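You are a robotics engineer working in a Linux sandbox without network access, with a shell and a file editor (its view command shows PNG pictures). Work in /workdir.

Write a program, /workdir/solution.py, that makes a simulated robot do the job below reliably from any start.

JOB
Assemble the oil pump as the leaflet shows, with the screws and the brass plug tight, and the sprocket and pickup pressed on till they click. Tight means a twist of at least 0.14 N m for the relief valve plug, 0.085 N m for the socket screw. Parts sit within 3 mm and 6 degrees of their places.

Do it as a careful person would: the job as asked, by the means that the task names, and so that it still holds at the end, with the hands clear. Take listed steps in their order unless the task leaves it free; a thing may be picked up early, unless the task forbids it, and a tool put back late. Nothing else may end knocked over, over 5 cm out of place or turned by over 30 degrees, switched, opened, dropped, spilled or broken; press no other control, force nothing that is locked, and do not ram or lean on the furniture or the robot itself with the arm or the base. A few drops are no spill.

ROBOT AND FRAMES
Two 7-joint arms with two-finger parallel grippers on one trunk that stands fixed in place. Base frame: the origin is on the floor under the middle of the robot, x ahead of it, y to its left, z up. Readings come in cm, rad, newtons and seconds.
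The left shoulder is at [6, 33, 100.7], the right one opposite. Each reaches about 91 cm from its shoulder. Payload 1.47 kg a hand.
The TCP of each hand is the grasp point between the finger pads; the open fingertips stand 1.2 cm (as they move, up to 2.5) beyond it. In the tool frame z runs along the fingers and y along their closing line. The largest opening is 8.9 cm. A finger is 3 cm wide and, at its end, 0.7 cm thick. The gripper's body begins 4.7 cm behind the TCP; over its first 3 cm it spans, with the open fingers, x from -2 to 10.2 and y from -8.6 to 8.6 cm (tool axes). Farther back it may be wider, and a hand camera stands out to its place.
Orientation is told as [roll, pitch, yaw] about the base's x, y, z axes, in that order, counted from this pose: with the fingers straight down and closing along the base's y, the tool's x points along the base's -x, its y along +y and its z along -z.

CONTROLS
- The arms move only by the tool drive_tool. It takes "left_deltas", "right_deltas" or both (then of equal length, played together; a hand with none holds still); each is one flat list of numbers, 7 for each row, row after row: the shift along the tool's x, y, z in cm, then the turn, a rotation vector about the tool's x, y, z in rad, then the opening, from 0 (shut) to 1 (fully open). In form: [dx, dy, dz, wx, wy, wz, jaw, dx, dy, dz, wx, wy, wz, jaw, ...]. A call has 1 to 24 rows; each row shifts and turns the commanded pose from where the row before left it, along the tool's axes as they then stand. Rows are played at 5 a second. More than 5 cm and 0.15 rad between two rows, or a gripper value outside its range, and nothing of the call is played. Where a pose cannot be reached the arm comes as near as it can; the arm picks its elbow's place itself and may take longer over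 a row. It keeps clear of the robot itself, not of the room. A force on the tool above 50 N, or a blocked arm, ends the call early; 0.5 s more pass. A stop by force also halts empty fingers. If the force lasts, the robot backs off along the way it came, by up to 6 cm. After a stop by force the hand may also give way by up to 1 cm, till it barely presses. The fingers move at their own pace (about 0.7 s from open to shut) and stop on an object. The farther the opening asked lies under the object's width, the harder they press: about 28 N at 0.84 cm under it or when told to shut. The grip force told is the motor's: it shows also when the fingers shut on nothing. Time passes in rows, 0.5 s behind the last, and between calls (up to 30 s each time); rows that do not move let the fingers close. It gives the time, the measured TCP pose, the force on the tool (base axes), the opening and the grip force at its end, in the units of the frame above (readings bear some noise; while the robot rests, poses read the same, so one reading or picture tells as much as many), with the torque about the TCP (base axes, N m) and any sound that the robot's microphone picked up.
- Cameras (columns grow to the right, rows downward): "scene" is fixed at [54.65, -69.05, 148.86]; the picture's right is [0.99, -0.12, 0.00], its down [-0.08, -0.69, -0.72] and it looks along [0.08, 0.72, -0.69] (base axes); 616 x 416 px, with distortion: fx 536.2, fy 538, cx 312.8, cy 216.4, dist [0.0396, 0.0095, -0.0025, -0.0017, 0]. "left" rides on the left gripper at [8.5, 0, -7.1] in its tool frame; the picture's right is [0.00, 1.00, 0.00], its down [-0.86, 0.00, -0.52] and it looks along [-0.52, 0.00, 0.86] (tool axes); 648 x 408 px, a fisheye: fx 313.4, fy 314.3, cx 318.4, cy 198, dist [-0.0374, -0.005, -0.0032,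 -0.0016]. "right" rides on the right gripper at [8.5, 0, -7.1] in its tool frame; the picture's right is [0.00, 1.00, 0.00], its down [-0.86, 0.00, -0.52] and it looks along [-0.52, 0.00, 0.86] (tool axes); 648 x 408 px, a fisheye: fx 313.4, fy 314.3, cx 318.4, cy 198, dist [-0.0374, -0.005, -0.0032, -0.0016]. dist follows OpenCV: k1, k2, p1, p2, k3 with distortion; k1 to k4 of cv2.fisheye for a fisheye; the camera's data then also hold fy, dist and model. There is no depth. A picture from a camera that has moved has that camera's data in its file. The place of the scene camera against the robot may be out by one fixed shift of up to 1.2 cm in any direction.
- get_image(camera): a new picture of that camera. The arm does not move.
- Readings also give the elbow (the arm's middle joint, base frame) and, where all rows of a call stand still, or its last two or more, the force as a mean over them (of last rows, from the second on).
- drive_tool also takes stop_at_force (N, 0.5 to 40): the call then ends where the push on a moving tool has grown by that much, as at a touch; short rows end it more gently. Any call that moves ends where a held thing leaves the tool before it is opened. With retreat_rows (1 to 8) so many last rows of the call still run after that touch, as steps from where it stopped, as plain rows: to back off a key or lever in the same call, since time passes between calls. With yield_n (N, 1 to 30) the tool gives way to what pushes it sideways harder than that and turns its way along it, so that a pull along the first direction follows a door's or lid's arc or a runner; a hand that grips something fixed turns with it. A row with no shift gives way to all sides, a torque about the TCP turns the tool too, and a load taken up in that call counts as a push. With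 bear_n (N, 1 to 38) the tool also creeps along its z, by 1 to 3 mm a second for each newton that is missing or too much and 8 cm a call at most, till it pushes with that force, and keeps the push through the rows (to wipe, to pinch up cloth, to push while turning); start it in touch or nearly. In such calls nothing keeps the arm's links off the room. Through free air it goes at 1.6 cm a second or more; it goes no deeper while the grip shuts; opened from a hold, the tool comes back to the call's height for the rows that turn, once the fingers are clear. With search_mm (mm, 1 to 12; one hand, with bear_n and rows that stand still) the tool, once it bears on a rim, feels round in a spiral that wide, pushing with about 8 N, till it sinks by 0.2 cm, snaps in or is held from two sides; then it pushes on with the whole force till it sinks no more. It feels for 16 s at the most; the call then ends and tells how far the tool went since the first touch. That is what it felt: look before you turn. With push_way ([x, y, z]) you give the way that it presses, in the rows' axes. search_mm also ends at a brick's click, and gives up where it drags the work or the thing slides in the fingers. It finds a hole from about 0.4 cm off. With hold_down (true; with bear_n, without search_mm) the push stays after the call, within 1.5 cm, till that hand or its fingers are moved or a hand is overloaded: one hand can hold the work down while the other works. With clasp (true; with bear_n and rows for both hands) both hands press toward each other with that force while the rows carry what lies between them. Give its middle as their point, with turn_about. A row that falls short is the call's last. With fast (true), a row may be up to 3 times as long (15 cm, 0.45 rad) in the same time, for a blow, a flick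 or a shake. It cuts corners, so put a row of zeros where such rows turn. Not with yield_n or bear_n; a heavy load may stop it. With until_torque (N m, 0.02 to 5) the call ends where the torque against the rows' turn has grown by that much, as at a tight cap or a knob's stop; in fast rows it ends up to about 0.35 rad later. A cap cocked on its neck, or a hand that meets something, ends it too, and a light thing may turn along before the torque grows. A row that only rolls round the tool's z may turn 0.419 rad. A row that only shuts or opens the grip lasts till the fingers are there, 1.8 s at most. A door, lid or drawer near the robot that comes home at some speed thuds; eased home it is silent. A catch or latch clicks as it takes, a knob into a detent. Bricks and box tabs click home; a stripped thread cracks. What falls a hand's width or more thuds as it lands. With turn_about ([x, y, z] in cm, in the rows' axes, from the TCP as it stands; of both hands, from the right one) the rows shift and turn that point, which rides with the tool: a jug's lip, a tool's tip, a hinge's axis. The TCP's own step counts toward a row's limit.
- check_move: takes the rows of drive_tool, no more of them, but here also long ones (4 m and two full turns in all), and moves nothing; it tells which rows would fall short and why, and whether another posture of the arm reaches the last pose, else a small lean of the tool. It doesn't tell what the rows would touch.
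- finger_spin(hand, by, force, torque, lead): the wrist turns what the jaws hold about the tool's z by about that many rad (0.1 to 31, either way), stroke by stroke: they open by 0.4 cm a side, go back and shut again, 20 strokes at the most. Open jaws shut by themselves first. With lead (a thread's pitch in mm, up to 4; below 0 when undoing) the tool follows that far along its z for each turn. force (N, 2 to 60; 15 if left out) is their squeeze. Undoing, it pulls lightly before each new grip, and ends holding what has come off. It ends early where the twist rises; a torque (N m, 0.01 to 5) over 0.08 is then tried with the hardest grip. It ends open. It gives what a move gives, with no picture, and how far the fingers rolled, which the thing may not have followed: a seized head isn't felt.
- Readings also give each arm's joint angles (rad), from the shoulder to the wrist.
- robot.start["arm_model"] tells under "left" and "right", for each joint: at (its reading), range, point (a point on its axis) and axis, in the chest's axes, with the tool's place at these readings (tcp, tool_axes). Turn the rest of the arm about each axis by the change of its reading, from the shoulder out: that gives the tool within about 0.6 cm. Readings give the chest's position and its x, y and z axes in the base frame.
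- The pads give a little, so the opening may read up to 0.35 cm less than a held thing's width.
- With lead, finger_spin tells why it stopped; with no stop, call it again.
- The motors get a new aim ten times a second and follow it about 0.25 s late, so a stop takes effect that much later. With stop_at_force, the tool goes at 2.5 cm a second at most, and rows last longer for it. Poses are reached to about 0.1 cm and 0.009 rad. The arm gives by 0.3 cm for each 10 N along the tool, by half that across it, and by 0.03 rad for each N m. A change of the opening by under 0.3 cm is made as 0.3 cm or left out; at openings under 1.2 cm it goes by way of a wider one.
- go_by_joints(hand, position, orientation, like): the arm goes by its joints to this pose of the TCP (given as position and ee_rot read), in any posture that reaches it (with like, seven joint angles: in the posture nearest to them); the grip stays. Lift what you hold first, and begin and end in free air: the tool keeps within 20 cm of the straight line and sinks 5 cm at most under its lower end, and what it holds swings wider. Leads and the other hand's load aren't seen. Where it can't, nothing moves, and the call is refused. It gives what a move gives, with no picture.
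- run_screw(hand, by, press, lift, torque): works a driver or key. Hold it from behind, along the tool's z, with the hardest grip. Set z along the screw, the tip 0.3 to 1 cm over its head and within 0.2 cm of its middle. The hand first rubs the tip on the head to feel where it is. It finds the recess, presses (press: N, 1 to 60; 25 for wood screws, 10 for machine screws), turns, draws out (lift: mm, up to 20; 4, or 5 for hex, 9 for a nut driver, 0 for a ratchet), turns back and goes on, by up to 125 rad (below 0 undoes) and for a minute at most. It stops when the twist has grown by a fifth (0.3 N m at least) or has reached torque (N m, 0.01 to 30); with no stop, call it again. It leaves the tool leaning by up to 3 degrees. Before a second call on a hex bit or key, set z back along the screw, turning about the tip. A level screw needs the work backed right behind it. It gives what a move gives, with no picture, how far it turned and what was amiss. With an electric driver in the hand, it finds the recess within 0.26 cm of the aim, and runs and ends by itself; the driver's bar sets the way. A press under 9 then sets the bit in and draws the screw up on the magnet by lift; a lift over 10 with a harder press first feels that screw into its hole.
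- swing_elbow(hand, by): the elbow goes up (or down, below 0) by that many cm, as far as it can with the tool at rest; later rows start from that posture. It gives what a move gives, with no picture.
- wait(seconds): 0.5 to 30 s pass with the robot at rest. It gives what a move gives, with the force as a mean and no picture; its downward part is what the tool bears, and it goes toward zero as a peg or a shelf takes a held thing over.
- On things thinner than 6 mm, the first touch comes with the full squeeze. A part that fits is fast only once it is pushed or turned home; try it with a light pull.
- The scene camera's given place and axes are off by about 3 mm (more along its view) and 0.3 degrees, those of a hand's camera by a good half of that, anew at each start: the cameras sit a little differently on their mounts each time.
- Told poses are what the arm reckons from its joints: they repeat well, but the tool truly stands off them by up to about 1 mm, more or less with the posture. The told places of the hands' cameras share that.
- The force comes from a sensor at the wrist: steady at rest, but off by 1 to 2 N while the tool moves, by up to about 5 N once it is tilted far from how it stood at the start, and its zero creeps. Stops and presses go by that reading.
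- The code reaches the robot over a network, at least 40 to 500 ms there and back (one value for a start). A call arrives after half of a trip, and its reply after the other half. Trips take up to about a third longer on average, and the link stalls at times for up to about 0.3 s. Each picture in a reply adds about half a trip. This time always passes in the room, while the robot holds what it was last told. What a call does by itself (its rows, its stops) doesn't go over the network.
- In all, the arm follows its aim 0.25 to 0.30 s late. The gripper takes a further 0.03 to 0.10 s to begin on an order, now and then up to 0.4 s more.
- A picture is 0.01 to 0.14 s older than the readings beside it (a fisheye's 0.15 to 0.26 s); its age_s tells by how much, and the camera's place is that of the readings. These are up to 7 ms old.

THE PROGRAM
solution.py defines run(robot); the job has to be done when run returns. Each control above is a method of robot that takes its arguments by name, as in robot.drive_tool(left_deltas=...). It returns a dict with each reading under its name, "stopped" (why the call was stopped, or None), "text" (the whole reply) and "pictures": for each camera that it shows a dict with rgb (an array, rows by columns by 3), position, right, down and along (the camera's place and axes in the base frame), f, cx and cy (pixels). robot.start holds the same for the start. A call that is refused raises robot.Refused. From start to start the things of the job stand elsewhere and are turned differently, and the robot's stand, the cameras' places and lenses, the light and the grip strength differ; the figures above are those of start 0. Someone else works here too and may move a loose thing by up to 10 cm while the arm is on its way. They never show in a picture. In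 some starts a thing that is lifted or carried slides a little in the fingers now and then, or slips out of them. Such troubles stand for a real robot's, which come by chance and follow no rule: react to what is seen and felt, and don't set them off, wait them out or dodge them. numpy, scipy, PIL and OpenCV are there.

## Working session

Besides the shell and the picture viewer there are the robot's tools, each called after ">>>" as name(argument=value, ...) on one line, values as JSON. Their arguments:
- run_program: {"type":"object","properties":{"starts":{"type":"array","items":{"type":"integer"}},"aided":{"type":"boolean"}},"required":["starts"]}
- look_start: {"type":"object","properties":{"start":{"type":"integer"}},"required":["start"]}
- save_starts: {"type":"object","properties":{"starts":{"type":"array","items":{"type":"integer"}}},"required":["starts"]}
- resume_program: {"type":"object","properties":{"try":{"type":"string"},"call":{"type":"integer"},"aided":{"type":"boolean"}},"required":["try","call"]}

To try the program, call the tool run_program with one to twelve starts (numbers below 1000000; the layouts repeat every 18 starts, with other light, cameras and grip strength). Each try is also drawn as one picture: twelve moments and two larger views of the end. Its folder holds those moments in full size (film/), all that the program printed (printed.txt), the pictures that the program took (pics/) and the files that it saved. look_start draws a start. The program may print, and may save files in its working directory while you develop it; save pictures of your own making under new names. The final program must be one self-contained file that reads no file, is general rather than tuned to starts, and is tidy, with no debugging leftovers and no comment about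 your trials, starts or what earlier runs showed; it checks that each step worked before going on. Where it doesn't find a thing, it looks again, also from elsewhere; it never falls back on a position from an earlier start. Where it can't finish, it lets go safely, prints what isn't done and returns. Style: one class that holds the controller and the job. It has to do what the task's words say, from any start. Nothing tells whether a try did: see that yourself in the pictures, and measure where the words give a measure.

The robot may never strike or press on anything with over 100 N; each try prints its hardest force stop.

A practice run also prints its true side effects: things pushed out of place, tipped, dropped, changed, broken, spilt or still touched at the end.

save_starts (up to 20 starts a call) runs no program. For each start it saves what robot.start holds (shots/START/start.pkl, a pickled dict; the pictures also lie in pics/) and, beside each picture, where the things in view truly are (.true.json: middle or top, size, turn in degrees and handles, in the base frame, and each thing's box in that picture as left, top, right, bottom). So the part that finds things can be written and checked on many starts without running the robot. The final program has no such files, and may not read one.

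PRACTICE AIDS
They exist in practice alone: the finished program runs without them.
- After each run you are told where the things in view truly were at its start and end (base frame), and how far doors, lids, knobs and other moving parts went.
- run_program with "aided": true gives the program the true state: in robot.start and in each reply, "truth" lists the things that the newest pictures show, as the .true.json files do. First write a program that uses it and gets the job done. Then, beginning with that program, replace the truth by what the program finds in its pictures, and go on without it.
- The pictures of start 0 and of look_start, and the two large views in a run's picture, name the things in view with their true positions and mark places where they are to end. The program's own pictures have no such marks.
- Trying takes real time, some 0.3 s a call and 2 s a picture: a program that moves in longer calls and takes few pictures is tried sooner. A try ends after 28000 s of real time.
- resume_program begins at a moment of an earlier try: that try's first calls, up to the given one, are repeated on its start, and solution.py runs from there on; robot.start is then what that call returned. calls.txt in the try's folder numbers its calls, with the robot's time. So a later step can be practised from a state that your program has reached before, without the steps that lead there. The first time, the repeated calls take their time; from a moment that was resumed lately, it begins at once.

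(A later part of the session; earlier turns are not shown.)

```bash
cd /workdir/dev && sed -n 421,820p p3_job.py
```

```text
            if share > 0.55 and np.ptp(poses, axis=0)[:2].max() < 1.0:
                self.where["housing"], self.bench[hand] = values[:4], values[2]
                self.mount[hand] += values[4:]
                return
        raise RuntimeError(f"the views of the {hand} camera do not agree")

    # ---------------------------------------------------------------- gripping

    def grip(self, hand, name, origin, axes, point, width=None):
        """Shuts the fingers on a point of a part, and notes how the part sits in the hand."""
        held, opening = holding(name, *self.pose(hand), origin, axes, point), self.opening[hand]
        self.set_opening(hand, 0)
        if self.width(hand) < 0.25 or width and not width - 0.35 < self.width(hand) < width + 0.45:
            self.set_opening(hand, opening)
            raise RuntimeError(f"the {hand} hand did not get hold of the {name}")
        self.held[hand] = held

    def let_go(self, hand, opening, rise=3.5):
        self.held[hand] = None
        self.set_opening(hand, opening)
        self.shift(hand, rise * UP, 1.0)

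    def held_frame(self, hand):
        tcp, tool = self.pose(hand)
        return tcp + tool @ self.held[hand].foot, tool @ self.held[hand].axes

    def inspect(self, hand, edges, slack, starts=(np.zeros(6),), axes=None):
        """Measures how the held part sits in the hand; its outline may be given in other axes than its own."""
        held, view = self.held[hand], self.look(hand)
        axes = held.axes if axes is None else axes
        change, share = max((fit(view, edges, start, slack, (self.point(hand, held.foot), view.tool @ axes)) for start in starts),
                            key=lambda result: result[1])
        if share > 0.4:
            held.foot, turned = frame(change, (held.foot, axes))
            held.axes = turned @ axes.T @ held.axes

    def gauge(self, hand):
        """Measures how far down the held part reaches, by a touch on the bench in front of the housing."""
        held = self.held[hand]
        self.travel(hand, aim(at(self.work_place, (0, -7.5), 1.5), *self.stance(hand), held.foot))
        if self.shift(hand, -2.5 * UP, 0.12, stop_at_force=3):
            raise RuntimeError(f"the {held.name} does not touch the bench")
        held.foot = held.foot - self.height(hand, held.foot) * UP @ self.pose(hand)[1]
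        self.shift(hand, 2.0 * UP)

    def take_racked(self, hand, name, turn, across=0.0):
        """Draws the next such part out of its rack, with the hand turned by turn against the rack."""
        rack, (_, height, width), spot = RACK_OF[name], GRIPS[name], self.stock[name][0]
        local = [across, 0, fingertip(width)]

        def target(z):
            pose = self.where[rack]
            return aim(at(pose, spot, HOLE_FLOOR[rack] + z), in_range(hand, pose, pose[3] + turn), local=local)

        self.opening[hand] = 5.5
        self.approach(hand, rack, lambda: target(tallness(name) + 2.0))
        if name != "key":
            self.set_opening(hand, width + 0.9)
        self.stock[name].pop(0)
        self.last_place = target(0).goal
        self.descend(hand, target(height))
        self.settle(hand, target(height).goal, local, 0.08)
        self.grip(hand, name, target(0).goal, spin(self.where[rack][3] if name == "key" else target(0).yaw), target(height).goal, width)
        self.shift(hand, 0.5 * UP, 0.25)
        self.shift(hand, (tallness(rack) + 0.5) * UP, 0.6)

    def plan_grip(self, hand, name):
        """The aim for gripping a loose part: in reach, upright if it can be, and with most room."""
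        (axis, height, width), pose = GRIPS[name], self.where[name]
        goal, others, body, plans = at(pose, axis, height), self.blocks([name]), hand_points(width + 1.2), []
        if name == "cover":
            others.append(solid(name, pose)[2])
        for turn in np.arange(10) * TOOTH_PITCH if name == "idler gear" else np.arange(24) * PI / 12:
            yaw = in_range(hand, goal, pose[3] + turn)
            aside = abs(yaw - outward(hand, goal))
            for tilt in np.radians([0, 15, 25, 32, 38]):
                plan = aim(goal + UP * 0.7 * np.sin(tilt), yaw, -tilt * heading(yaw), [-0.8 * (tilt > 0), 0, fingertip(width)])
                if aside < (0.7 if tilt else 2.6) and max(stretch(hand, plan.tcp + [[0, 0, 0], [0, 0, 7]], plan.tool)) < MAX_STRETCH:
                    plan.ready = tilt == 0 and (name != "cover" or abs(turn - PI) < 0.01)
                    room = gaps(plan.tcp + body @ plan.tool.T, others).min()
                    plans.append((min(room, 0.7) + 0.3 * plan.ready - 0.5 * tilt - 0.05 * abs(aside - (0 if tilt else 1.7)), plan))
        if not plans:
            raise RuntimeError(f"the {name} is out of reach")
        return max(plans, key=lambda plan: plan[0])[1]

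    def take_loose(self, name):
        """Grips a part that lies on the bench; gives the hand, and whether the grip will do for fitting it."""
        hand, width = nearer_hand(self.where[name]), GRIPS[name][2]
        hand = other(hand) if self.held[hand] else hand
        self.opening[hand] = 6.5
        self.approach(hand, name, lambda: raised(self.plan_grip(hand, name), 3.5))
        plan = self.plan_grip(hand, name)
        self.opening[hand] = width + 1.2
        self.travel(hand, raised(plan, 2.5), [name])
        self.settle(hand, plan.goal + 2.5 * UP, plan.local)
        pose = self.where.pop(name)
        self.last_place = pose[:3]
        self.descend(hand, plan)
        self.grip(hand, name, pose[:3], spin(plan.yaw + wrap(pose[3] - plan.yaw, SYMMETRY.get(name, 2 * PI))), plan.goal, width)
        return hand, plan.ready

    def set_aside(self, hand):
        """Puts the held part down on the nearest free spot that the hand reaches upright."""
        name, (tcp, tool), (origin, axes) = self.held[hand].name, self.pose(hand), self.held_frame(hand)
        pose, (axis, _, width), others = np.r_[origin[:2], self.bench[hand], np.arctan2(axes[1, 0], axes[0, 0])], GRIPS[name], self.blocks()
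        spots = np.stack(np.meshgrid(np.arange(self.work_place[0] - 2.5, 80, 0.5), np.arange(-22, 30, 0.5), [pose[2]]), -1).reshape(-1, 3)
        ways = spots[stretch(hand, spots + at(pose, axis, 10.0) - pose[:3], attitude(0)) < MAX_STRETCH - 1.0] - pose[:3]
        room = gaps(ways[:, None] + footprint(name, pose), others + self.work_room(name)).min(1)
        ways = ways[np.argsort(np.linalg.norm(ways, axis=1) - 10 * np.minimum(room, 2.2))[:600]]
        body = tcp + hand_points(width + 1.2) @ tool.T + pose[:3] - origin
        way = next((way for way in ways if gaps(body + way, others).min() > 0.6), ways[0])
        self.travel(hand, poise(hand, self.held[hand], pose[:3] + way + 0.7 * UP, pose[3]))
        self.shift(hand, -1.0 * UP, 0.1, stop_at_force=4)
        self.where[name] = pose + np.append(way, 0)
        self.let_go(hand, width + 1.2)
        self.spot(hand, name)

    def fetch(self, name):
        """Lifts a loose part, after setting it down nearer if it is out of easy reach; gives the hand."""
        for _ in range(3):
            hand, ready = self.take_loose(name)
            if ready:
                self.shift(hand, 3.0 * UP, 0.6)
                self.inspect(hand, OUTLINES[name], [0.3, 0.2, 0.2, 0.1, 0.02, 0.05] if name == "cover" else [0.2, 0.03, 0.03, 0.1, 0, 0])
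                return hand
            self.set_aside(hand)
        raise RuntimeError(f"there is no room to grip the {name}")

    # ---------------------------------------------------------------- the housing

    def strayed(self, distance, angle):
        off = self.where["housing"] - self.work_place
        return np.hypot(*off[:2]) > distance or abs(wrap(off[3])) > angle

    def work_room(self, name):
        """The room that a loose part has to leave to the housing and to the hands that move or steady it."""
        start, goal = self.where["housing"], self.work_place
        lane = [np.r_[start[:3] + s * (goal - start)[:3], start[3]] for s in np.linspace(0, 1, 12)] + [goal]
        room = [block for pose in lane for block in solid("housing", pose)]
        room += [(pose, (1.6, 5.3), 0, 0, DECK) for pose in (lane[0], lane[-2], goal)]
        if name != "idler gear" and not self.has("plug"):
            room.append((np.append(at(goal, (-5.0, 0)), goal[3]), (3.0, 7.0), 0.5, 0, DECK))
        return room

    def clear_lane(self):
        """Takes the loose parts out of the housing's way to the work place."""
        for _ in range(5):
            blocking = [name for name in LOOSE if name in self.where
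                        and gaps(footprint(name, self.where[name]), self.work_room(name)).min() < 0.5]
            if not blocking:
                return
            self.set_aside(self.take_loose(blocking[0])[0])

    def body_grip(self, hand):
        pose = self.where["housing"]
        return aim(at(pose, (0, 0), 1.7), in_range(hand, pose, pose[3], PI), local=[0, 0, fingertip(6.8)])

    def drag_housing(self, hand):
        """Slides the housing nearer by its tower, with the hand leant outwards."""
        def target(z):
            pose = self.where["housing"]
            yaw = outward(hand, at(pose, TOWER_AXIS))
            yaw += 0.6 * wrap(pose[3] - PI / 2 - yaw, PI)
            return aim(at(pose, TOWER_AXIS, z), yaw, -0.35 * heading(yaw), [-0.6, 0, fingertip(2.6)])

        self.opening[hand] = 6.5
        self.approach(hand, "housing", lambda: target(TOWER_TOP + 2.5))
        self.set_opening(hand, 3.8)
        grip = target(DECK + 0.65)
        self.descend(hand, grip)
        self.set_opening(hand, 0)
        way = (at(self.work_place, TOWER_AXIS) - grip.goal) * [1, 1, 0]
        self.shift(hand, way, 0.7, stop_at_force=30)
        self.where["housing"] = self.where["housing"] + np.append((self.point(hand, grip.local) - grip.goal)[:2], [0, 0])
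        self.let_go(hand, 4.5, 4.0)

    def bring_housing(self, hand):
        """Sets the housing between the racks, where both hands reach it upright."""
        for _ in range(4):
            self.clear_lane()
            if stretch(hand, self.body_grip(hand).tcp + 6 * UP, attitude(0)) > MAX_STRETCH:
                self.drag_housing(hand)
            self.opening[hand] = FULL_OPEN
            self.approach(hand, "housing", lambda: raised(self.body_grip(hand), 5.3))
            if not self.strayed(1.0, 0.1):
                return
            grip, pose = self.body_grip(hand), self.where["housing"]
            if stretch(hand, grip.tcp, grip.tool) > MAX_STRETCH:
                continue
            self.descend(hand, grip)
            self.set_opening(hand, 0)
            self.shift(hand, 0.4 * UP)
            self.follow(hand, [aim(at(self.work_place, (0, 0), 2.1), grip.yaw + wrap(self.work_place[3] - pose[3]), local=grip.local)], 1.0)
            self.shift(hand, -0.6 * UP, 0.1, stop_at_force=6)
            self.where["housing"] = self.work_place
            self.let_go(hand, FULL_OPEN, 5.3)
        raise RuntimeError("the housing does not get to the work place")

    def hold_housing(self):
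        """Grips the housing's end from the side with the left hand, low enough for the right to work above."""
        def target(back=0.0, z=1.9):
            pose = self.where["housing"]
            return aim(at(pose, (-3.3 - back, 0), z), in_range("left", pose, pose[3] + PI), 0.96 * heading(pose[3]), [0, 0, fingertip(6.8)])

        self.opening["left"] = FULL_OPEN
        self.approach("left", "housing", lambda: target(1.5, 6.4), fitting=True)
        if not self.follow("left", [target()], 0.5, stop_at_force=10):
            raise RuntimeError("the left hand met something on its way to the housing")
        self.set_opening("left", 0)
        self.busy = None

    # ---------------------------------------------------------------- parts that got away

    def strays(self):
        """The parts that are not in a rack, at a known place on the bench, in a hand or in the pump."""
        return [name for name in GRIPS if (len(RACKS[RACK_OF[name]][name]) - len(self.stock[name]) if name in RACK_OF
                                           else name not in self.where) > self.has(name)]

    def hole_blocks(self):
        return [(np.append(at(self.where[rack], spot), 0), (0, 0), radius, HOLE_FLOOR[rack], tallness(rack))
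                for rack in RACKS for spot, radius in self.vacant(rack)]

    def relief(self, centre):
        """A function that gives the height of whatever is known to lie below points near centre."""
        grid = level_grid(centre, 15, 0.1, np.mean(list(self.bench.values())))
        heights = grid[..., 2].copy()
        for block in self.blocks():
            heights = np.where(beside(grid, block) < 0.01, np.maximum(heights, block[0][2] + block[4]), heights)
        for block in self.hole_blocks():
            heights[beside(grid, block) < 0.15] = block[0][2] + block[3]

        def ground(points):
            cells = np.clip(np.rint((points - grid[0, 0])[..., :2] / 0.1).astype(int), 0, len(grid) - 1)
            return heights[cells[..., 0], cells[..., 1]]
        return ground

    def look_round(self, name, place, distance, span):
        """Looks at a place from three sides, and gives the best fit of a part within span of it."""
        hand, masks = nearer_hand(place), []
        known = self.hole_blocks() + [block for thing, pose in self.where.items() for block in self.solids(thing, pose)[thing in RACKS:]]
        self.opening[hand] = FULL_OPEN
        for turn in (-2.0, 0, 2.0):
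            yaw = outward(hand, place)
            views = [aim(place, yaw + turn, -lean * heading(yaw), [-3.0, 0, distance]) for lean in (0, 0.2, 0.4, 0.6)]
            self.travel(hand, next((view for view in views if reaches(hand, view)), views[-1]), hover=True)
            masks.append(strangers(self.look(hand), known))
        fits = [silhouette_fit(masks, name, seed, self.relief(seed)) for seed in seeds(masks, place, span, int(span / 3) + 1)]
        return max(fits, key=lambda part: part.merit, default=SimpleNamespace(merit=0))

    def find_stray(self, name):
        """Looks for a part round the place where it was last, then over the whole bench, and then from close by."""
        fits = []
        for x, y in [self.last_place[:2]] + [(x, y) for x in (58, 70) for y in (0, 20, -20)]:
            fits.append(self.look_round(name, np.array([x, y, BENCH_GUESS + 1]), 17, 16))
            if fits[-1].merit > 0.6:
                break
        for rough in sorted(fits, key=lambda part: -part.merit)[:3]:
            part = self.look_round(name, rough.middle, 9, 3.0) if rough.merit > 0.25 else rough
            if part.merit > 0.4:
                self.last_place = part.middle
                return part
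        raise RuntimeError(f"the {name} is nowhere to be seen")

    def room(self, target, points, blocks):
        """How much room these points of the tool have, at an aim, from the blocks and from the bench."""
        points = target.tcp + points @ target.tool.T
        points = points[points[:, 2] < BENCH_GUESS + 12.5]
        return min(gaps(points, blocks).min(initial=9), points[:, 2].min(initial=99) - np.mean(list(self.bench.values())))

    def home(self, name):
        """The hole of its rack that a part goes back to."""
        return RACKS[RACK_OF[name]][name][-len(self.stock[name]) - 1]

    def way_home(self, hand, held, opening):
        """The turn and depth with which a part that is held like this goes best into its rack, if there are any."""
        rack, body, blocks, ways = RACK_OF[held.name], hand_points(opening), self.blocks(), []
        pose, deepest = self.where[rack], tallness(rack) - HOLE_FLOOR[rack] - 0.05
        for turn in np.add.outer([0, PI], [0, 0.2, -0.2, 0.45, -0.45]).ravel() if held.name == "key" else np.arange(24) * PI / 12:
            target = poise(hand, held, at(pose, self.home(held.name), tallness(rack)), pose[3] + turn)
            if reaches(hand, target):
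                depth = min(deepest, max((depth for depth in (0.2, 0.35, 0.55, 0.75, 1.5, 2.5, deepest)
                                          if self.room(raised(target, -depth), body, blocks) > 0.05), default=-9))
                aside = self.room(raised(target, 0.8), body, blocks)
                if depth > 0:
                    ways.append((min(depth, 1.5) + min(aside, 0.7) - 0.1 * abs(wrap(turn, PI)) * (held.name == "key")
                                 - 0.02 * abs(target.yaw - outward(hand, pose)), turn, depth))
        return max(ways)[1:] if ways else None

    def plan_pick(self, hand, part):
        """The best aim for gripping a fallen part. A grip with which it can be stood up comes first; failing that,
        any grip that gets it out into the open."""
        name, blocks, own, plans = part.name, self.blocks(), solid(part.name, np.zeros(4)), []
        axis, height, width = ((0, 0), 6.9, 0.46) if name == "key" else GRIPS[name]
        ends = [(part.origin, part.axes)]
        if name in REVERSIBLE:
            ends.append((part.origin + tallness(name) * part.axes[:, 2], part.axes * [1, -1, -1]))
        for (origin, axes), turn in product(ends, np.arange(24) * PI / 12):
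            yaw = in_range(hand, origin, np.arctan2(axes[1, 2], axes[0, 2]) + turn)
            askew = attitude(yaw)[:, 1] @ axes[:, 2]
            proper = abs(askew) < 0.1 and axes[2, 2] > -0.5
            goal = origin + axes @ np.append(axis, height + 0.35) if proper else part.middle
            opening = 0.9 + (width if proper else 2 * abs((skin(name) @ axes.T + origin - goal) @ attitude(yaw)[:, 1]).max())
            if proper:
                axes = Rotation.from_rotvec(askew * np.cross(attitude(yaw)[:, 1], axes[:, 2])).as_matrix() @ axes
                origin = goal - axes @ np.append(axis, height + 0.35)
            body = hand_points(min(opening, FULL_OPEN))
            for pitch, across, depth in product(PITCHES if proper else PITCHES[:4], (0, 0.7, -0.7, 1.05, -1.05, 1.25, -1.25), (0.3, 0.45, 0.7)):
                plan = aim(goal, yaw, -pitch * heading(yaw), [across, 0, fingertip(opening - 0.9) - depth])
                plan.held, plan.opening, plan.proper = holding(name, plan.tcp, plan.tool, origin, axes, goal), opening, proper
                plan.merit = (0.6 * min(1.5 - abs(across), depth, 0.6) - 0.15 * abs(pitch) - 0.2 * abs(askew * (1 - askew ** 2))
                              - 0.02 * abs(across) + self.random.normal(0, 0.01))
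                if proper and plan.held.axes[2, 2] < -0.28:
                    plan.merit += 1 + 0.3 * -plan.held.axes[2, 2]
                else:
                    plan.proper = False
                plan.body, plan.frame = body, (origin, axes)
                if opening < FULL_OPEN and reaches(hand, plan):
                    plans.append(plan)
        free = []
        for plan in sorted(plans, key=lambda plan: -plan.merit):
            if self.room(plan, plan.body, blocks) > 0.03 and gaps((plan.body - plan.held.foot) @ plan.held.axes, own).min() > 0.1:
                plan.merit += min(self.room(raised(plan, 0.4), plan.body, blocks), 0.4)
                free.append(plan)
        free.sort(key=lambda plan: -plan.merit)
        for plan in [plan for plan in free if plan.proper][:40]:
            if name not in RACK_OF or self.way_home(hand, plan.held, plan.opening):
                return plan
        for plan in free:
            plan.merit -= plan.proper * 1.2
            plan.proper = False
        return max(free, key=lambda plan: plan.merit, default=None)

    def pick(self, hand, part, plan):
        """Grips a fallen part as planned and lifts it."""
        above = part.middle[2] + np.ptp(skin(part.name) @ part.axes[2]) / 2 + 1.8 - plan.goal[2]
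        self.opening[hand] = plan.opening
        self.travel(hand, raised(plan, above))
        self.follow(hand, [raised(plan, 0.6)], 0.4, stop_at_force=8)
        if self.point(hand, plan.local)[2] > plan.goal[2] + 0.9:
            raise RuntimeError(f"the {hand} hand met something on its way to the {part.name}")
        self.settle(hand, plan.goal + 0.6 * UP, plan.local)
        self.shift(hand, (plan.goal - self.point(hand, plan.local)) * UP, 0.12, stop_at_force=4)
        self.grip(hand, part.name, *plan.frame, plan.goal)
        self.shift(hand, unit(UP + plan.frame[1][:, 2] * (plan.frame[1][2, 2] > 0.4)), 0.25)
        self.shift(hand, (3.5 if part.name == "key" else 1.0) * UP, 0.6)

    def lay_down(self, hand, opening):
        """Puts the held part down in the free strip along the bench's front edge: a loose part flat, a racked one
        on its side with its foot pointing away from the robot."""
        held, body, blocks, options = self.held[hand], hand_points(opening), self.blocks(), []
        load, side = held.foot + skin(held.name) @ held.axes.T, 1 if RACK_OF.get(held.name, "pin rack") == "pin rack" else -1
        middle = (load.min(0) + load.max(0)) / 2
        for y, turn, pitch in product((8, 14, 0), np.arange(-10, 11) * PI / 12, PITCHES):
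            place = np.array([BENCH_EDGE + 4.7, side * y, self.bench[hand]])
            yaw = outward(hand, place) + turn
            target = aim(place, yaw, -pitch * heading(yaw), middle)
            target = raised(target, 0.1 - ((np.vstack([load, body]) - middle) @ target.tool[2]).min())
            axis, points = target.tool @ held.axes[:, 2], target.tcp + load @ target.tool.T
            if reaches(hand, target) and self.room(target, body, blocks) > 0.05:
                upright = abs(axis[2]) if held.name in REVERSIBLE else axis[2]
                wish = 4 * upright if held.name in LOOSE else -2 * abs(upright - 0.1) - 0.5 * axis[0]
                space = min(gaps(points, blocks).min(), points[:, 0].min() - BENCH_EDGE, 2.5)
                options.append((wish + space - 0.3 * abs(pitch) - 0.01 * abs(y - 8) - 0.01 * abs(turn), target))
        if not options:
            raise RuntimeError(f"there is no room to put the {held.name} down")
        target = max(options, key=lambda option: option[0])[1]
        self.travel(hand, raised(target, 1.2))
        self.shift(hand, -1.3 * UP, 0.12, stop_at_force=3)
        self.last_place = target.goal
        self.let_go(hand, self.width(hand) + 0.9, 5.0)

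    def put_back(self, hand):
        """Stands the held part in its rack, or else puts it down."""
        held, opening = self.held[hand], self.width(hand) + 0.8
        way = held.name in RACK_OF and self.way_home(hand, held, opening)
        if not way:
            return self.lay_down(hand, opening)
        rack = RACK_OF[held.name]
        self.last_place = at(self.where[rack], self.home(held.name))
        self.insert(hand, self.home(held.name), tallness(rack), way[1], way[0], min(way[1] - 0.25, 0.45), rack)
        self.let_go(hand, opening, tallness(held.name) / 3 + 2.5)

    def recover(self, name):
        """Finds a part that got away, and handles it till it stands in its rack or lies flat on the bench."""
        for _ in range(6):
            part = self.find_stray(name)
            upright = (abs(part.axes[2, 2]) if name in REVERSIBLE else part.axes[2, 2]) > 0.96
            foot = part.middle - tallness(name) / 2 * UP
            if upright and name in RACK_OF:
                hole = at(self.where[RACK_OF[name]], self.home(name), HOLE_FLOOR[RACK_OF[name]])
                if np.linalg.norm(foot - hole) < 0.45:
                    return self.stock[name].insert(0, self.home(name))
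            elif upright and foot[2] < BENCH_GUESS + 0.6:
                self.where[name] = np.append(foot, np.arctan2(part.axes[1, 0], part.axes[0, 0]))
                return self.spot(nearer_hand(foot), name)
            first = nearer_hand(self.where[RACK_OF[name]] if name in RACK_OF else foot)
            for hand in (first, other(first)):
                plan = self.plan_pick(hand, part)
                if plan:
                    break
```

```bash
cd /workdir/dev && sed -n 821,1200p p3_job.py
```

```text
            else:
                raise RuntimeError(f"the {name} lies where no hand gets at it")
            self.pick(hand, part, plan)
            if plan.proper:
                self.put_back(hand)
            else:
                self.lay_down(hand, plan.opening)
        raise RuntimeError(f"the {name} does not get back to its place")

    def free_hands(self):
        """Puts back what the hands hold, and takes them out of the way."""
        for hand in ("right", "left"):
            self.call("wait", seconds=0.5)
            if self.held[hand]:
                self.shift(hand, 3.5 * UP, 0.4)
                try:
                    self.put_back(hand)
                except RuntimeError:
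                    if self.held[hand]:
                        self.lay_down(hand, self.width(hand) + 0.8)
            elif self.pose(hand)[0][2] < BENCH_GUESS + 15:
                self.let_go(hand, self.opening[hand] or min(self.width(hand) + 1.5, FULL_OPEN), 5.0)
            self.rest(hand)

    def regroup(self):
        """Brings the bench back into a known state after a step has gone wrong."""
        self.free_hands()
        for name in ("housing", *LOOSE):
            if name in self.where:
                self.spot(nearer_hand(self.where[name]), name)
        if self.work_place is not None:
            for name in self.strays():
                self.recover(name)
            self.clear_lane()

    # ---------------------------------------------------------------- fitting

    def height(self, hand, local, thing="housing"):
        return self.point(hand, local)[2] - self.where[thing][2]

    def insert(self, hand, hole, mouth, depth, turn=0.0, lodged=None, thing="housing"):
        """Lowers the held part's foot by depth from the height mouth into a hole of a thing, or onto a shaft.
        Where it does not go in by lodged, it is lifted and tried again a little to the side."""
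        held, lodged = self.held[hand], depth / 2 if lodged is None else lodged

        def target(z, tries=0):
            pose = self.where[thing]
            aside = 0.085 * np.sqrt(tries) * heading(2.4 * tries)
            return poise(hand, held, at(pose, hole + aside, z), pose[3] + turn)

        def entered():
            return mouth - self.height(hand, held.foot, thing)

        for count in (5, 20):
            if thing == "housing":
                self.approach(hand, thing, lambda: target(max(mouth, DECK) + 1.0), fitting=True)
            else:
                self.travel(hand, target(mouth + 1.0))
            floor = self.where[thing][2] + mouth - depth + 0.1
            for tries in range(count):
                self.shift(hand, target(mouth + 0.3, tries).goal - self.point(hand, held.foot), 0.4, stop_at_force=8)
                self.settle(hand, target(mouth + 0.3, tries).goal, held.foot)
                self.shift(hand, (entered() - depth) * UP, 0.15, stop_at_force=4)
                if entered() < lodged:
                    self.press(hand, held.foot, 9 if thing == "housing" else 4, floor, wiggle=0.14)
                if entered() >= lodged:
                    if entered() < depth - 0.2 and thing == "housing":
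                        self.press(hand, held.foot, 14, floor)
                    return
                self.shift(hand, (entered() + 0.3) * UP, 0.3)
            if count < 10 and abs(held.axes[2, 2]) > 0.9:
                self.gauge(hand)
        raise RuntimeError(f"the {held.name} does not go into its place")

    def leave(self, hand, hole, top, opening):
        """Lets go of the part that has been fitted with its top at this height."""
        held = self.held[hand]
        dragged = (self.point(hand, held.foot) - at(self.where["housing"], hole))[:2]
        if np.linalg.norm(dragged) > 0.3:
            self.where["housing"] = self.where["housing"] + np.append(dragged, [0, 0])
        self.fitted.append((held.name, hole, top - tallness(held.name)))
        self.shift(hand, 0.1 * UP)
        self.let_go(hand, opening)

    def push_home(self, hand, hole, top, limit, across=0.0):
        """Pushes on a fitted part with the shut fingertips; gives how far its top stands above the height top."""
        def target():
            pose = self.where["housing"]
            return aim(at(pose, hole, top + 1.6), in_range(hand, pose, pose[3]), local=local)

        local = np.array([across, 0, fingertip(0)])
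        if np.linalg.norm(self.point(hand, local) - target().goal) > 9:
            self.opening[hand] = FULL_OPEN
            self.approach(hand, "housing", lambda: raised(target(), 4.0))
        self.opening[hand] = 0
        self.travel(hand, target())
        if not self.shift(hand, -2.1 * UP, 0.15, stop_at_force=4) and limit:
            self.press(hand, local, limit, self.where["housing"][2] + top - 0.4)
        excess = self.height(hand, local) - top
        self.shift(hand, 2.0 * UP)
        return excess

    def check_seat(self, hand, excess):
        """Takes the part that was fitted last for not fitted if it stands off its seat; one that is stuck too
        high is gripped again."""
        if abs(excess) < 0.3:
            return
        name, hole, z = self.fitted.pop()
        pose, (axis, height, width) = self.where["housing"], GRIPS[name]
        self.last_place = origin = at(pose, hole, z + excess)
        if excess > 0:
            target = aim(at(np.append(origin, pose[3]), axis, height), in_range(hand, pose, pose[3]), local=[0, 0, fingertip(width)])
            self.set_opening(hand, width + 0.9)
            self.descend(hand, target)
            self.grip(hand, name, origin, spin(pose[3]), target.goal, width)
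            self.shift(hand, 1.0 * UP, 0.2)
        raise RuntimeError(f"the {name} stands {excess:+.1f} cm off its seat")

    def set_up(self):
        middle = (self.where["pin rack"] + self.where["screw rack"]) / 2
        self.work_place = np.array([middle[0] - 1.5, middle[1] + 1.35, middle[2], -PI / 2])
        self.bring_housing("right")
        for hand in ("right", "left"):
            self.calibrate(hand)

    def fit_spindle(self):
        if not self.has("spindle"):
            self.take_racked("left", "spindle", -PI / 2, -1.0)
            self.insert("left", IDLER_AXIS, FLOOR, 0.8)
            self.leave("left", IDLER_AXIS, DECK - 0.1, 1.55)
        self.check_seat("left", self.push_home("left", IDLER_AXIS, DECK - 0.1, 0, -1.0))

    def fit_idler(self):
        hand = "left"
        if not self.has("idler gear"):
            hand = self.fetch("idler gear")
            self.insert(hand, IDLER_AXIS, DECK, 1.1)
            self.leave(hand, IDLER_AXIS, DECK, 4.6)
        self.check_seat(hand, self.push_home(hand, IDLER_AXIS, DECK, 6, -1.0))

    def fit_drive_gear(self):
        if not self.has("drive gear"):
            self.take_racked("left", "drive gear", -PI / 2)
            self.shift("left", 1.0 * UP)
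            self.inspect("left", gear_teeth((0, 0), 3.0), [0.15, 0.03, 0.03, 0.2, 0, 0],
                         [[0, 0, 0, turn, 0, 0] for turn in (0, TOOTH_PITCH / 3, -TOOTH_PITCH / 3)])
            self.insert("left", DRIVE_AXIS, DECK - 0.8, 2.1, TOOTH_PITCH / 2, lodged=1.7)
            self.leave("left", DRIVE_AXIS, SHAFT_TOP, 2.2)
        self.check_seat("left", self.push_home("left", DRIVE_AXIS, SHAFT_TOP, 12))

    def fit_dowel(self, hole):
        across = -0.85 if hole[0] > 0 else 0.0
        if not self.has("dowel", hole):
            self.take_racked("left", "dowel", -PI / 2, across)
            self.insert("left", hole, DECK, 0.8, lodged=0.22)
            self.leave("left", hole, DOWEL_TOP, 1.4)
        self.check_seat("left", self.push_home("left", hole, DOWEL_TOP, 42, 1.3 * across))

    def fit_in_tower(self, name, depth, top):
        if not self.has(name):
            self.take_racked("left", name, -PI / 2)
            self.insert("left", TOWER_AXIS, TOWER_TOP, depth)
            self.leave("left", TOWER_AXIS, top, 1.9)
        if self.push_home("left", TOWER_AXIS, TOWER_TOP, 8) > 0.3:
            raise RuntimeError(f"the {name} is stuck in the tower's mouth")

    def fit_plug(self):
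        def over_plug(z):
            pose = self.where["housing"]
            return aim(at(pose, TOWER_AXIS, PLUG_TOP + z), outward("right", pose), local=[0, 0, fingertip(2.4)])

        self.hold_housing()
        if self.has("plug"):
            self.opening["right"] = 4.0
            self.approach("right", "housing", lambda: over_plug(2.5))
            self.descend("right", over_plug(-0.9))
        else:
            self.take_racked("right", "plug", -2 * PI / 3)
            self.insert("right", TOWER_AXIS, TOWER_TOP, 0.1, -PI / 2, lodged=-0.7)
            self.fitted.append(("plug", TOWER_AXIS, PLUG_TOP - 2.1))
            self.held["right"] = None
        for _ in range(3):
            self.call("finger_spin", hand="right", by=22, force=15, torque=0.06, lead=2.0)
            if self.state["stopped"]:
                break
        self.set_opening("right", 0)
        tight = self.width("right") > 2.0 and self.twist("right", np.zeros(3), PLUG_TWIST)
        self.let_go("right", 3.6)
        self.rest("right")
        self.let_go("left", FULL_OPEN, 7.0)
        excess = self.push_home("left", TOWER_AXIS, PLUG_TOP, 0)
        if not tight and abs(excess) > 0.4:
            self.check_seat("left", excess)
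        if not tight or abs(excess) > 0.3:
            raise RuntimeError("the plug is not tight on its seat")

    def lower_cover(self, hand):
        def target(back, z):
            pose = self.where["housing"]
            return poise(hand, held, at(pose, (-back, 0), z), pose[3])

        held = self.held[hand]
        for _ in range(3):
            self.approach(hand, "housing", lambda: target(9.0, SHAFT_TOP + 0.9), fitting=True)
            self.inspect(hand, OUTLINES["cover"], [0.3, 0.1, 0.2, 0.1, 0.02, 0.05])
            self.follow(hand, [target(0, SHAFT_TOP + 0.9), target(0, SHAFT_TOP + 0.3)], 2.0, stop_at_force=15)
            bore = held.foot + held.axes @ np.append(DRIVE_AXIS, 0)
            self.settle(hand, at(self.where["housing"], DRIVE_AXIS, SHAFT_TOP + 0.3), bore)
            for _ in range(4):
                self.shift(hand, (DECK - self.height(hand, bore)) * UP, 0.15, stop_at_force=4)
                if self.height(hand, bore) > DECK + 0.15:
                    self.press(hand, bore, 10, self.where["housing"][2] + DECK + 0.1)
            if self.height(hand, bore) < DECK + 0.6:
                self.leave(hand, (0, 0), DECK + 2.7, 3.2)
                return self.shift(hand, 2.0 * UP)
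            self.shift(hand, (SHAFT_TOP + 0.9 - self.height(hand, bore)) * UP, 0.3)
        raise RuntimeError("the cover does not go over the shaft and the dowels")

    def fit_cover(self):
        hand = "left"
        if not self.has("cover"):
            hand = self.fetch("cover")
            self.lower_cover(hand)
        if abs(self.push_home(hand, (1.7, 1.0), DECK + LID, 20)) > 0.3:
            raise RuntimeError("the cover does not lie flat on the housing")

    def set_screw(self, hole):
        if not self.has("screw", hole):
            self.take_racked("right", "screw", PI, -0.8 * np.sign(hole[1]))
            self.insert("right", hole, DECK + LID, 0.85, -PI / 2)
            self.leave("right", hole, SCREW_TOP, 1.5)
        self.check_seat("right", self.push_home("right", hole, SCREW_TOP, 0, -0.8 * np.sign(hole[0])))

    def gauge_key(self):
        """Measures the key's tip in the hand: its length by touch, the rest by eye."""
        self.gauge("right")
        self.inspect("right", KEY_TIP, [0.2, 0.15, 0, 0, 0, 0], [[x, y, 0, 0, 0, 0] for x in (0, 0.3, -0.3, 0.6, -0.6)
                                                              for y in (0, 0.2, -0.2)], attitude(0))
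        if abs(self.held["right"].foot[2] - GRIPS["key"][1] - fingertip(GRIPS["key"][2])) > 0.7:
            raise RuntimeError("the key has slid too far in the fingers")

    def run_down(self, hole):
        """Drives a screw home with the key, stroke by stroke, and tightens it; tells whether it got there."""
        hand, tip, stroke = "right", self.held["right"].foot, 5 * PI / 3
        head, misses, aside, depths = SCREW_TOP, 0, 0, []

        def target(z):
            place = at(self.where["housing"], hole + 0.09 * np.sqrt(aside) * heading(2.4 * aside), z)
            return aim(place, outward(hand, place) + 2.4, local=tip)

        def turn(angles):
            """Turns the key under a light push; tells whether it turned freely, and whether it is in the recess."""
            free = self.roll(hand, angles, tip, bear_n=4, until_torque=0.06)
            centred = np.linalg.norm((self.point(hand, tip) - at(self.where["housing"], hole))[:2]) < 0.4
            return free, centred and self.height(hand, tip) < head - 0.2

        self.approach(hand, "housing", lambda: target(head + 0.6), fitting=True)
        self.roll(hand, [(-stroke / 2 - self.wrist(hand)) / 4] * 4, tip)
        while misses < 5 and not (len(depths) > 5 and depths[-6] - depths[-1] < 0.15):
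            self.settle(hand, target(head + 0.15).goal, tip)
            free, engaged = turn([0] * 4 + [0.15] * 8 + [0])
            if free and engaged:
                free, engaged = turn([(stroke - 1.2) / 10] * 10)
            depth = self.height(hand, tip)
            if engaged and not free and depth < DECK + LID + 0.45 and self.twist(hand, tip, SCREW_TWIST):
                self.shift(hand, 1.5 * UP, 0.3)
                return True
            if engaged:
                head, misses = depth + 0.35, 0
                depths.append(depth)
            else:
                misses, aside = misses + 1, (aside + 1) % 7
            self.shift(hand, (head + 0.5 - depth) * UP, 0.3)
            sixths = min(5, round((self.wrist(hand) + stroke / 2) / (PI / 3)))
            self.roll(hand, [-PI / 9] * 3 * sixths + [0], tip)
        self.shift(hand, 1.0 * UP)
        return False

    def tighten_screws(self):
        self.take_racked("right", "key", -PI / 2)
        for hole in SCREW_HOLES:
            for _ in range(3):
                if hole not in self.tight:
                    self.gauge_key()
                    if self.run_down(hole):
                        self.tight.add(hole)
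            if hole not in self.tight:
                raise RuntimeError("a screw does not get tight")

    def return_key(self):
        if self.held["right"]:
            self.gauge_key()
            self.put_back("right")
            self.stock["key"].append(self.home("key"))

    def snap_home(self, hand, name, hole, top):
        """Presses a part on till it has clicked."""
        for _ in range(2):
            if self.snaps or self.push_home(hand, hole, top, 46) > 0.5:
                break
        if not self.snaps:
            self.check_seat(hand, self.push_home(hand, hole, top, 0) - 0.2)
            raise RuntimeError(f"the {name} has not clicked home")

    def fit_sprocket(self):
        hand = "right"
        if not self.has("sprocket"):
            hand, self.snaps = self.fetch("sprocket"), 0
            self.insert(hand, DRIVE_AXIS, SHAFT_TOP, 1.05, -PI / 2)
            self.leave(hand, DRIVE_AXIS, SPROCKET_TOP, 3.2)
        self.snap_home(hand, "sprocket", DRIVE_AXIS, SPROCKET_TOP)

    def fit_pickup(self):
        if not self.has("pickup"):
            self.take_racked("right", "pickup", PI)
            self.snaps = 0
            self.insert("right", PICKUP_AXIS, DECK + 1.6, 1.15, -PI / 2)
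            self.leave("right", PICKUP_AXIS, PICKUP_TOP, 4.3)
        self.snap_home("right", "pickup", PICKUP_AXIS, PICKUP_TOP)

    def wake(self):
        """Unwinds both arms into the posture from which the whole bench is in easy reach."""
        for hand in SIDE:
            self.call("go_by_joints", hand=hand, position=[45.0, 28.0 * SIDE[hand], 100.0], orientation=[0.0, 0.0, PI],
                      like=REST_JOINTS)

    def steps(self):
        return [("ready the arms", self.wake), ("find the parts", self.survey), ("set up the housing", self.set_up),
                ("fit the spindle", self.fit_spindle), ("fit the idler gear", self.fit_idler),
                ("fit the drive gear", self.fit_drive_gear),
                *[(f"fit dowel {k + 1}", partial(self.fit_dowel, hole)) for k, hole in enumerate(DOWEL_HOLES)],
                ("fit the plunger", partial(self.fit_in_tower, "plunger", 0.95, TOWER_TOP - 3.0)),
                ("fit the spring", partial(self.fit_in_tower, "spring", 1.1, TOWER_TOP - 0.8)),
                ("screw in the plug", self.fit_plug), ("fit the cover", self.fit_cover),
                *[(f"set screw {k + 1}", partial(self.set_screw, hole)) for k, hole in enumerate(SCREW_HOLES)],
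                ("tighten the screws", self.tighten_screws), ("put the key back", self.return_key),
                ("press on the sprocket", self.fit_sprocket), ("press in the pickup", self.fit_pickup),
                ("take the hands clear", self.free_hands)]

    def attempt(self, title, step):
        """Does a step, and after a mishap puts things in order and does it again; tells whether it is done."""
        for tries in range(6):
            try:
                if tries:
                    self.regroup()
                step()
                return True
            except (RuntimeError, self.robot.Refused) as mishap:
                print(f"{title}: {mishap}")
        return False

    def work(self):
        steps = self.steps()
        while steps and self.attempt(*steps[0]):
            steps.pop(0)
        if not steps:
            return print("The pump is assembled.")
        try:
            self.free_hands()
        except (RuntimeError, self.robot.Refused) as mishap:
            print(f"letting go: {mishap}")
        print("Not done: " + "; ".join(title for title, _ in steps))


def run(robot):
    PumpAssembly(robot).work()
```

```bash
cd /workdir/dev && cat /tmp/ff.py; echo ------; cat dv.py; echo ------; cat e11.py; echo -----; ls ../runs/027_start116 | grep fell | head -40; cat ed.py; cat mont.py
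```

```text
exec(open('/workdir/dev/dv.py').read())
TN = {'spindle': 'idler spindle', 'dowel': 'dowel pin', 'plunger': 'relief plunger', 'spring': 'relief spring', 'cover': 'pump cover', 'screw': 'socket screw',
          'plug': 'relief valve plug', 'sprocket': 'drive sprocket', 'pickup': 'oil pickup'}
def setup(vs):
    j=PumpAssembly(SimpleNamespace(start={})); v=vs[0]; j.where=v.where; j.stock=v.stock; j.fitted=v.fitted
    known=[]
    for n,p in j.where.items():
        known+=j.solids(n,p)[n in RACKS:]
        if n in RACKS: known+=[(np.append(at(p,s),0),(0,0),SHAPES[part][0][2],SHAPES[n][0][4],SHAPES[n][0][4]) for part,ss in RACKS[n].items() for s in ss]
    wood=np.stack(np.meshgrid(np.arange(49,74,.3),np.arange(-30,28,.3),[74.]),-1).reshape(-1,3)
    def ground(p):
        z=np.full(len(p),74.)
        for n in RACKS:
            b=solid(n,j.where[n])[0]; z[beside(p,b)<0]=74+b[4]
        return z
    return [strangers(v,wood,known) for v in vs],ground
def draw(v,m,name,f,r=45):
    e=[]
    for a,b,rad in rods(name):
        a,b=f.origin+f.axes@a,f.origin+f.axes@b; w=unit(b-a); s=unit(np.cross(w,[.3,.2,.9])); u=np.cross(w,s)
        for c in (a,b): e+=[c+rad*(s*np.cos(t)+u*np.sin(t)) for t in np.arange(20)*PI/10]
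    mm=SimpleNamespace(**{**vars(m),'image':np.repeat((m.image[...,None]+1)*110,3,2)})
    return np.vstack([show(v,[np.array(e)],2,f.middle,r),show(mm,[],2,f.middle,r)])
if __name__=='__main__':
  ims=[]
  for run in sys.argv[1:]:
    allv=lv(run,'fell')
    for k in range(0,len(allv),2):
        vs=allv[k:k+2]; name=vs[0].file.split('fell ')[1][:-4]
        if name=='cover': continue
        t0=time.time(); ms,ground=setup(vs)
        ts=[t for v in vs for t in v.truth if t['name']==TN.get(name,name) or name=='key' and 'handle' in t['name'].lower()]
        ss=seeds(ms,(vs[0].tcp+vs[1].tcp)/2,22,74,8)
        if ts: ss=sorted(ss,key=lambda s:min(np.linalg.norm((s-t['centre'])[:2]) for t in ts))[:2]
        fs=sorted([silhouette_fit(ms,name,s,ground) for s in ss],key=lambda f:-f.merit)
        if not fs: print(name,'none'); continue
        f=fs[0]; t=min(ts,key=lambda t:np.linalg.norm(f.middle-t['centre'])) if ts else dict(centre=f.middle,tilt=None)
        print(name,(f.middle-t['centre']).round(2),'tilt %.0f'%np.degrees(np.arccos(f.axes[2,2])),t['tilt'],['%.2f'%f.merit for f in fs],'%.1fs'%(time.time()-t0))
        ims.append(draw(vs[0],ms[0],name,f))
  mont(ims,8)
------
import sys,json,glob,time; sys.path.insert(0,'/workdir/dev')
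from mont import mont,load,save
exec(open('/workdir/dev/p1_geom.py').read()+open('/workdir/dev/p2_vision.py').read()+open('/workdir/dev/p2b_fallen.py').read()+open('/workdir/dev/p3_job.py').read())
np.set_printoptions(precision=3,suppress=True,linewidth=160)
def mkview(P,h):
    r=P['read']; R=Rotation.from_euler('xyz',r[h+'_ee_rot']).as_matrix()@np.diag([-1.,1,-1])
    im=cv2.GaussianBlur(P['rgb'].astype(np.float32),(0,0),0.6); im*=110/np.median(im[60:300,120:520].mean(2))
    return SimpleNamespace(image=im,origin=np.array(P['position']),axes=np.stack([P['right'],P['down'],P['along']],1),focal=np.array([P['f'],P['fy']]),centre=np.array([P['cx'],P['cy']]),dist=np.array(P['dist']),tcp=np.array(r[h+'_position']),tool=R,width=r[h+'_grip_width'])
def truth(s):
    T={}
    for c in ['scene','left','right']:
        for t in json.load(open(f'/workdir/shots/{s%18}/pics/000_{c}.true.json'))['things']: T[t['name']]=t
    o={}
    for a,b in(('housing','pump housing'),('cover','pump cover'),('idler gear','idler gear'),('sprocket','drive sprocket')):
        p=np.array([*T[b]['centre'][:2],74,np.radians(T[b]['yaw'])])
        if a=='housing': p[:2]-=1.35*heading(p[3])
        o[a]=p
    o['pin rack']=np.array([61.6,18.5,74,0]);o['screw rack']=np.array([61.5,-23.5,74,0]);o['key block']=np.array([75.55,-26.5,74,0])
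    return o
def show(v,edges=(),sc=2,around=None,r=60,gam=1):
    im=(255*np.clip(v.image/255,0,1)**gam).astype(np.uint8); im=cv2.resize(im,None,fx=sc,fy=sc,interpolation=cv2.INTER_CUBIC)
    for e in edges:
        for (a,b),ok in zip((project(v,e[:,:3])+.5)*sc-.5,in_sight(v,e[:,:3])): cv2.circle(im,(int(round(a)),int(round(b))),1,(0,255,255) if ok else (255,0,0),-1)
    if around is not None:
        a,b=(project(v,np.asarray(around,float)[:3])*sc); im=cv2.getRectSubPix(im,(2*r*sc,2*r*sc),(float(a),float(b)))
    return im
import pickle
def lv(run,pat):
    f=sorted(glob.glob(f'/workdir/runs/{run}*/v*{pat}*.pkl'))
    out=[]
    for g in f:
        d=pickle.load(open(g,'rb')); d['image']=d['image'].astype(np.float32) if d['image'].ndim==3 else cv2.imdecode(d['image'],1).astype(np.float32)/0.7; d['file']=g.split('/')[-1]; out.append(SimpleNamespace(**d))
    return out
def tipview(v,sc=4,r=70,gam=0.7,edges=(),z=2.8):
    im=show(v,edges,sc,v.tcp+v.tool@np.array([0,0,z]),r,gam); cv2.putText(im,v.file[:-4],(4,16),0,0.55,(255,255,0),1); return im
------
class X(Dev):
    dropat=None
    def drive(self, hand, rows, **o):
        if self.dropat is None: return super().drive(hand, rows, **o)
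        tcp,tool=self.pose(hand); flat=[i for i,r in enumerate(rows) if np.hypot(*r[:2])>0.5]
        k=flat[int(self.dropat*len(flat))]; w=self.width(hand); self.dropat=None; self.held[hand]=None
        rows=rows[:k+3]; jaw=np.where(np.arange(len(rows))>=k-1,(w+0.45)/FULL_OPEN,0); self.opening[hand]=w+0.45
        self.call('drive_tool',**{hand+'_deltas':np.c_[rows,jaw][:24].ravel().tolist()}); raise RuntimeError('dropped')
def run(robot):
    j=X(robot); j.wake(); j.survey(); j.set_up(); rng=np.random.default_rng(int(abs(j.where['housing'][0])*1000))
    todo=[('left','spindle',IDLER_AXIS,3.4,0),('left','dowel',DOWEL_HOLES[0],3.4,0),('left','dowel',DOWEL_HOLES[1],3.4,0),('left','plunger',TOWER_AXIS,5.3,0),('left','spring',TOWER_AXIS,5.3,0),
      ('right','plug',TOWER_AXIS,5.3,-PI/2)]+[('right','screw',h,4.2,-PI/2) for h in SCREW_HOLES]+[('right','pickup',PICKUP_AXIS,5.0,-PI/2),('left','drive gear',DRIVE_AXIS,3.4,0.3),('right','key',(1.2,2),4.2,0),
      (None,'idler gear',IDLER_AXIS,3.4,0),(None,'sprocket',DRIVE_AXIS,7.4,-PI/2),(None,'cover',(-9,0),7.3,0)]
    for hand,name,hole,z,turn in todo:
        try:
            if hand: j.take_racked(hand,name,{'plug':-2*PI/3,'screw':PI,'pickup':PI}.get(name,-PI/2))
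            else: hand=j.fetch(name)
            H=j.where['housing']; j.dropat=rng.uniform(0.15,0.95); f=j.dropat
            j.travel(hand,j.poise(hand,at(H,hole,z+1),H[3]+turn))
        except RuntimeError as e:
            if str(e)!='dropped': print('ERR',name,e); j.held={h:None for h in SIDE}; continue
        p=j.pose(hand)[0]; j.shift(hand,6*UP); j.opening[hand]=FULL_OPEN
        c=np.r_[p[:2],74.]
        for t in (-0.9,0.9):
            yaw=outward(hand,c)+t; j.travel(hand,aim(c+15*UP+3*np.append(heading(yaw),0),yaw,-0.3*heading(yaw))); j.snap(hand,'fell '+name)
        ts=[t for t in j.state.get('truth',[]) if t['name']==j.TN.get(name,name)]
        print('DROP',name,'%.2f'%f,p,[(t['centre'],t['tilt']) for t in sorted(ts,key=lambda t:np.linalg.norm(np.subtract(t['centre'],p)[:2]))[:2]])
    j.rest(j.busy)
_run=run
def run(robot):
    import sys; o=sys.stdout; sys.stdout=open('log.txt','w',buffering=1); _run(robot); sys.stdout=o
-----
v0065_fell spindle.pkl
v0068_fell spindle.pkl
v0086_fell dowel.pkl
v0089_fell dowel.pkl
v0107_fell dowel.pkl
v0110_fell dowel.pkl
v0129_fell plunger.pkl
v0132_fell plunger.pkl
v0150_fell spring.pkl
v0153_fell spring.pkl
v0172_fell plug.pkl
v0175_fell plug.pkl
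v0194_fell screw.pkl
v0197_fell screw.pkl
v0233_fell screw.pkl
v0236_fell screw.pkl
v0256_fell screw.pkl
v0259_fell screw.pkl
v0278_fell pickup.pkl
v0281_fell pickup.pkl
v0315_fell key.pkl
v0318_fell key.pkl
v0355_fell idler gear.pkl
v0358_fell idler gear.pkl
v0394_fell sprocket.pkl
v0397_fell sprocket.pkl
v0419_fell cover.pkl
v0422_fell cover.pkl
class F:
    def __init__(s,f): s.f='/workdir/dev/'+f; s.s=open(s.f).read()
    def R(s,a,b,n=1):
        assert s.s.count(a)==n or (n==0 and a in s.s),(s.s.count(a),a)
        s.s=s.s.replace(a,b); return s
    def between(s,a,b,new):
        i=s.s.index(a); j=s.s.index(b,i); s.s=s.s[:i]+new+s.s[j:]; return s
    def __enter__(s): return s
    def __exit__(s,t,*a):
        if t is None: open(s.f,'w').write(s.s)
import sys; sys.path.insert(0,'/workdir/dev')
from cam import *
def mont(ims,cols,f='/workdir/dev/v.png',sc=1):
    ims=list(ims)
    H=max(i.shape[0] for i in ims);W=max(i.shape[1] for i in ims)
    ims=[np.pad(i,((0,H-i.shape[0]),(0,W-i.shape[1]),(0,0))) for i in ims]
    while len(ims)%cols: ims.append(ims[0]*0)
    m=np.vstack([np.hstack(ims[i:i+cols]) for i in range(0,len(ims),cols)])
    save(f,cv2.resize(m,None,fx=sc,fy=sc,interpolation=cv2.INTER_CUBIC))
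def crop(P,X,r,sc=4,gam=1):
    u,v=proj(P,X); im=cv2.getRectSubPix(P['rgb'],(2*r,2*r),(float(u),float(v)))
    im=cv2.resize(im,None,fx=sc,fy=sc,interpolation=cv2.INTER_CUBIC)
    return (255*(im/255.)**gam).astype(np.uint8)
```

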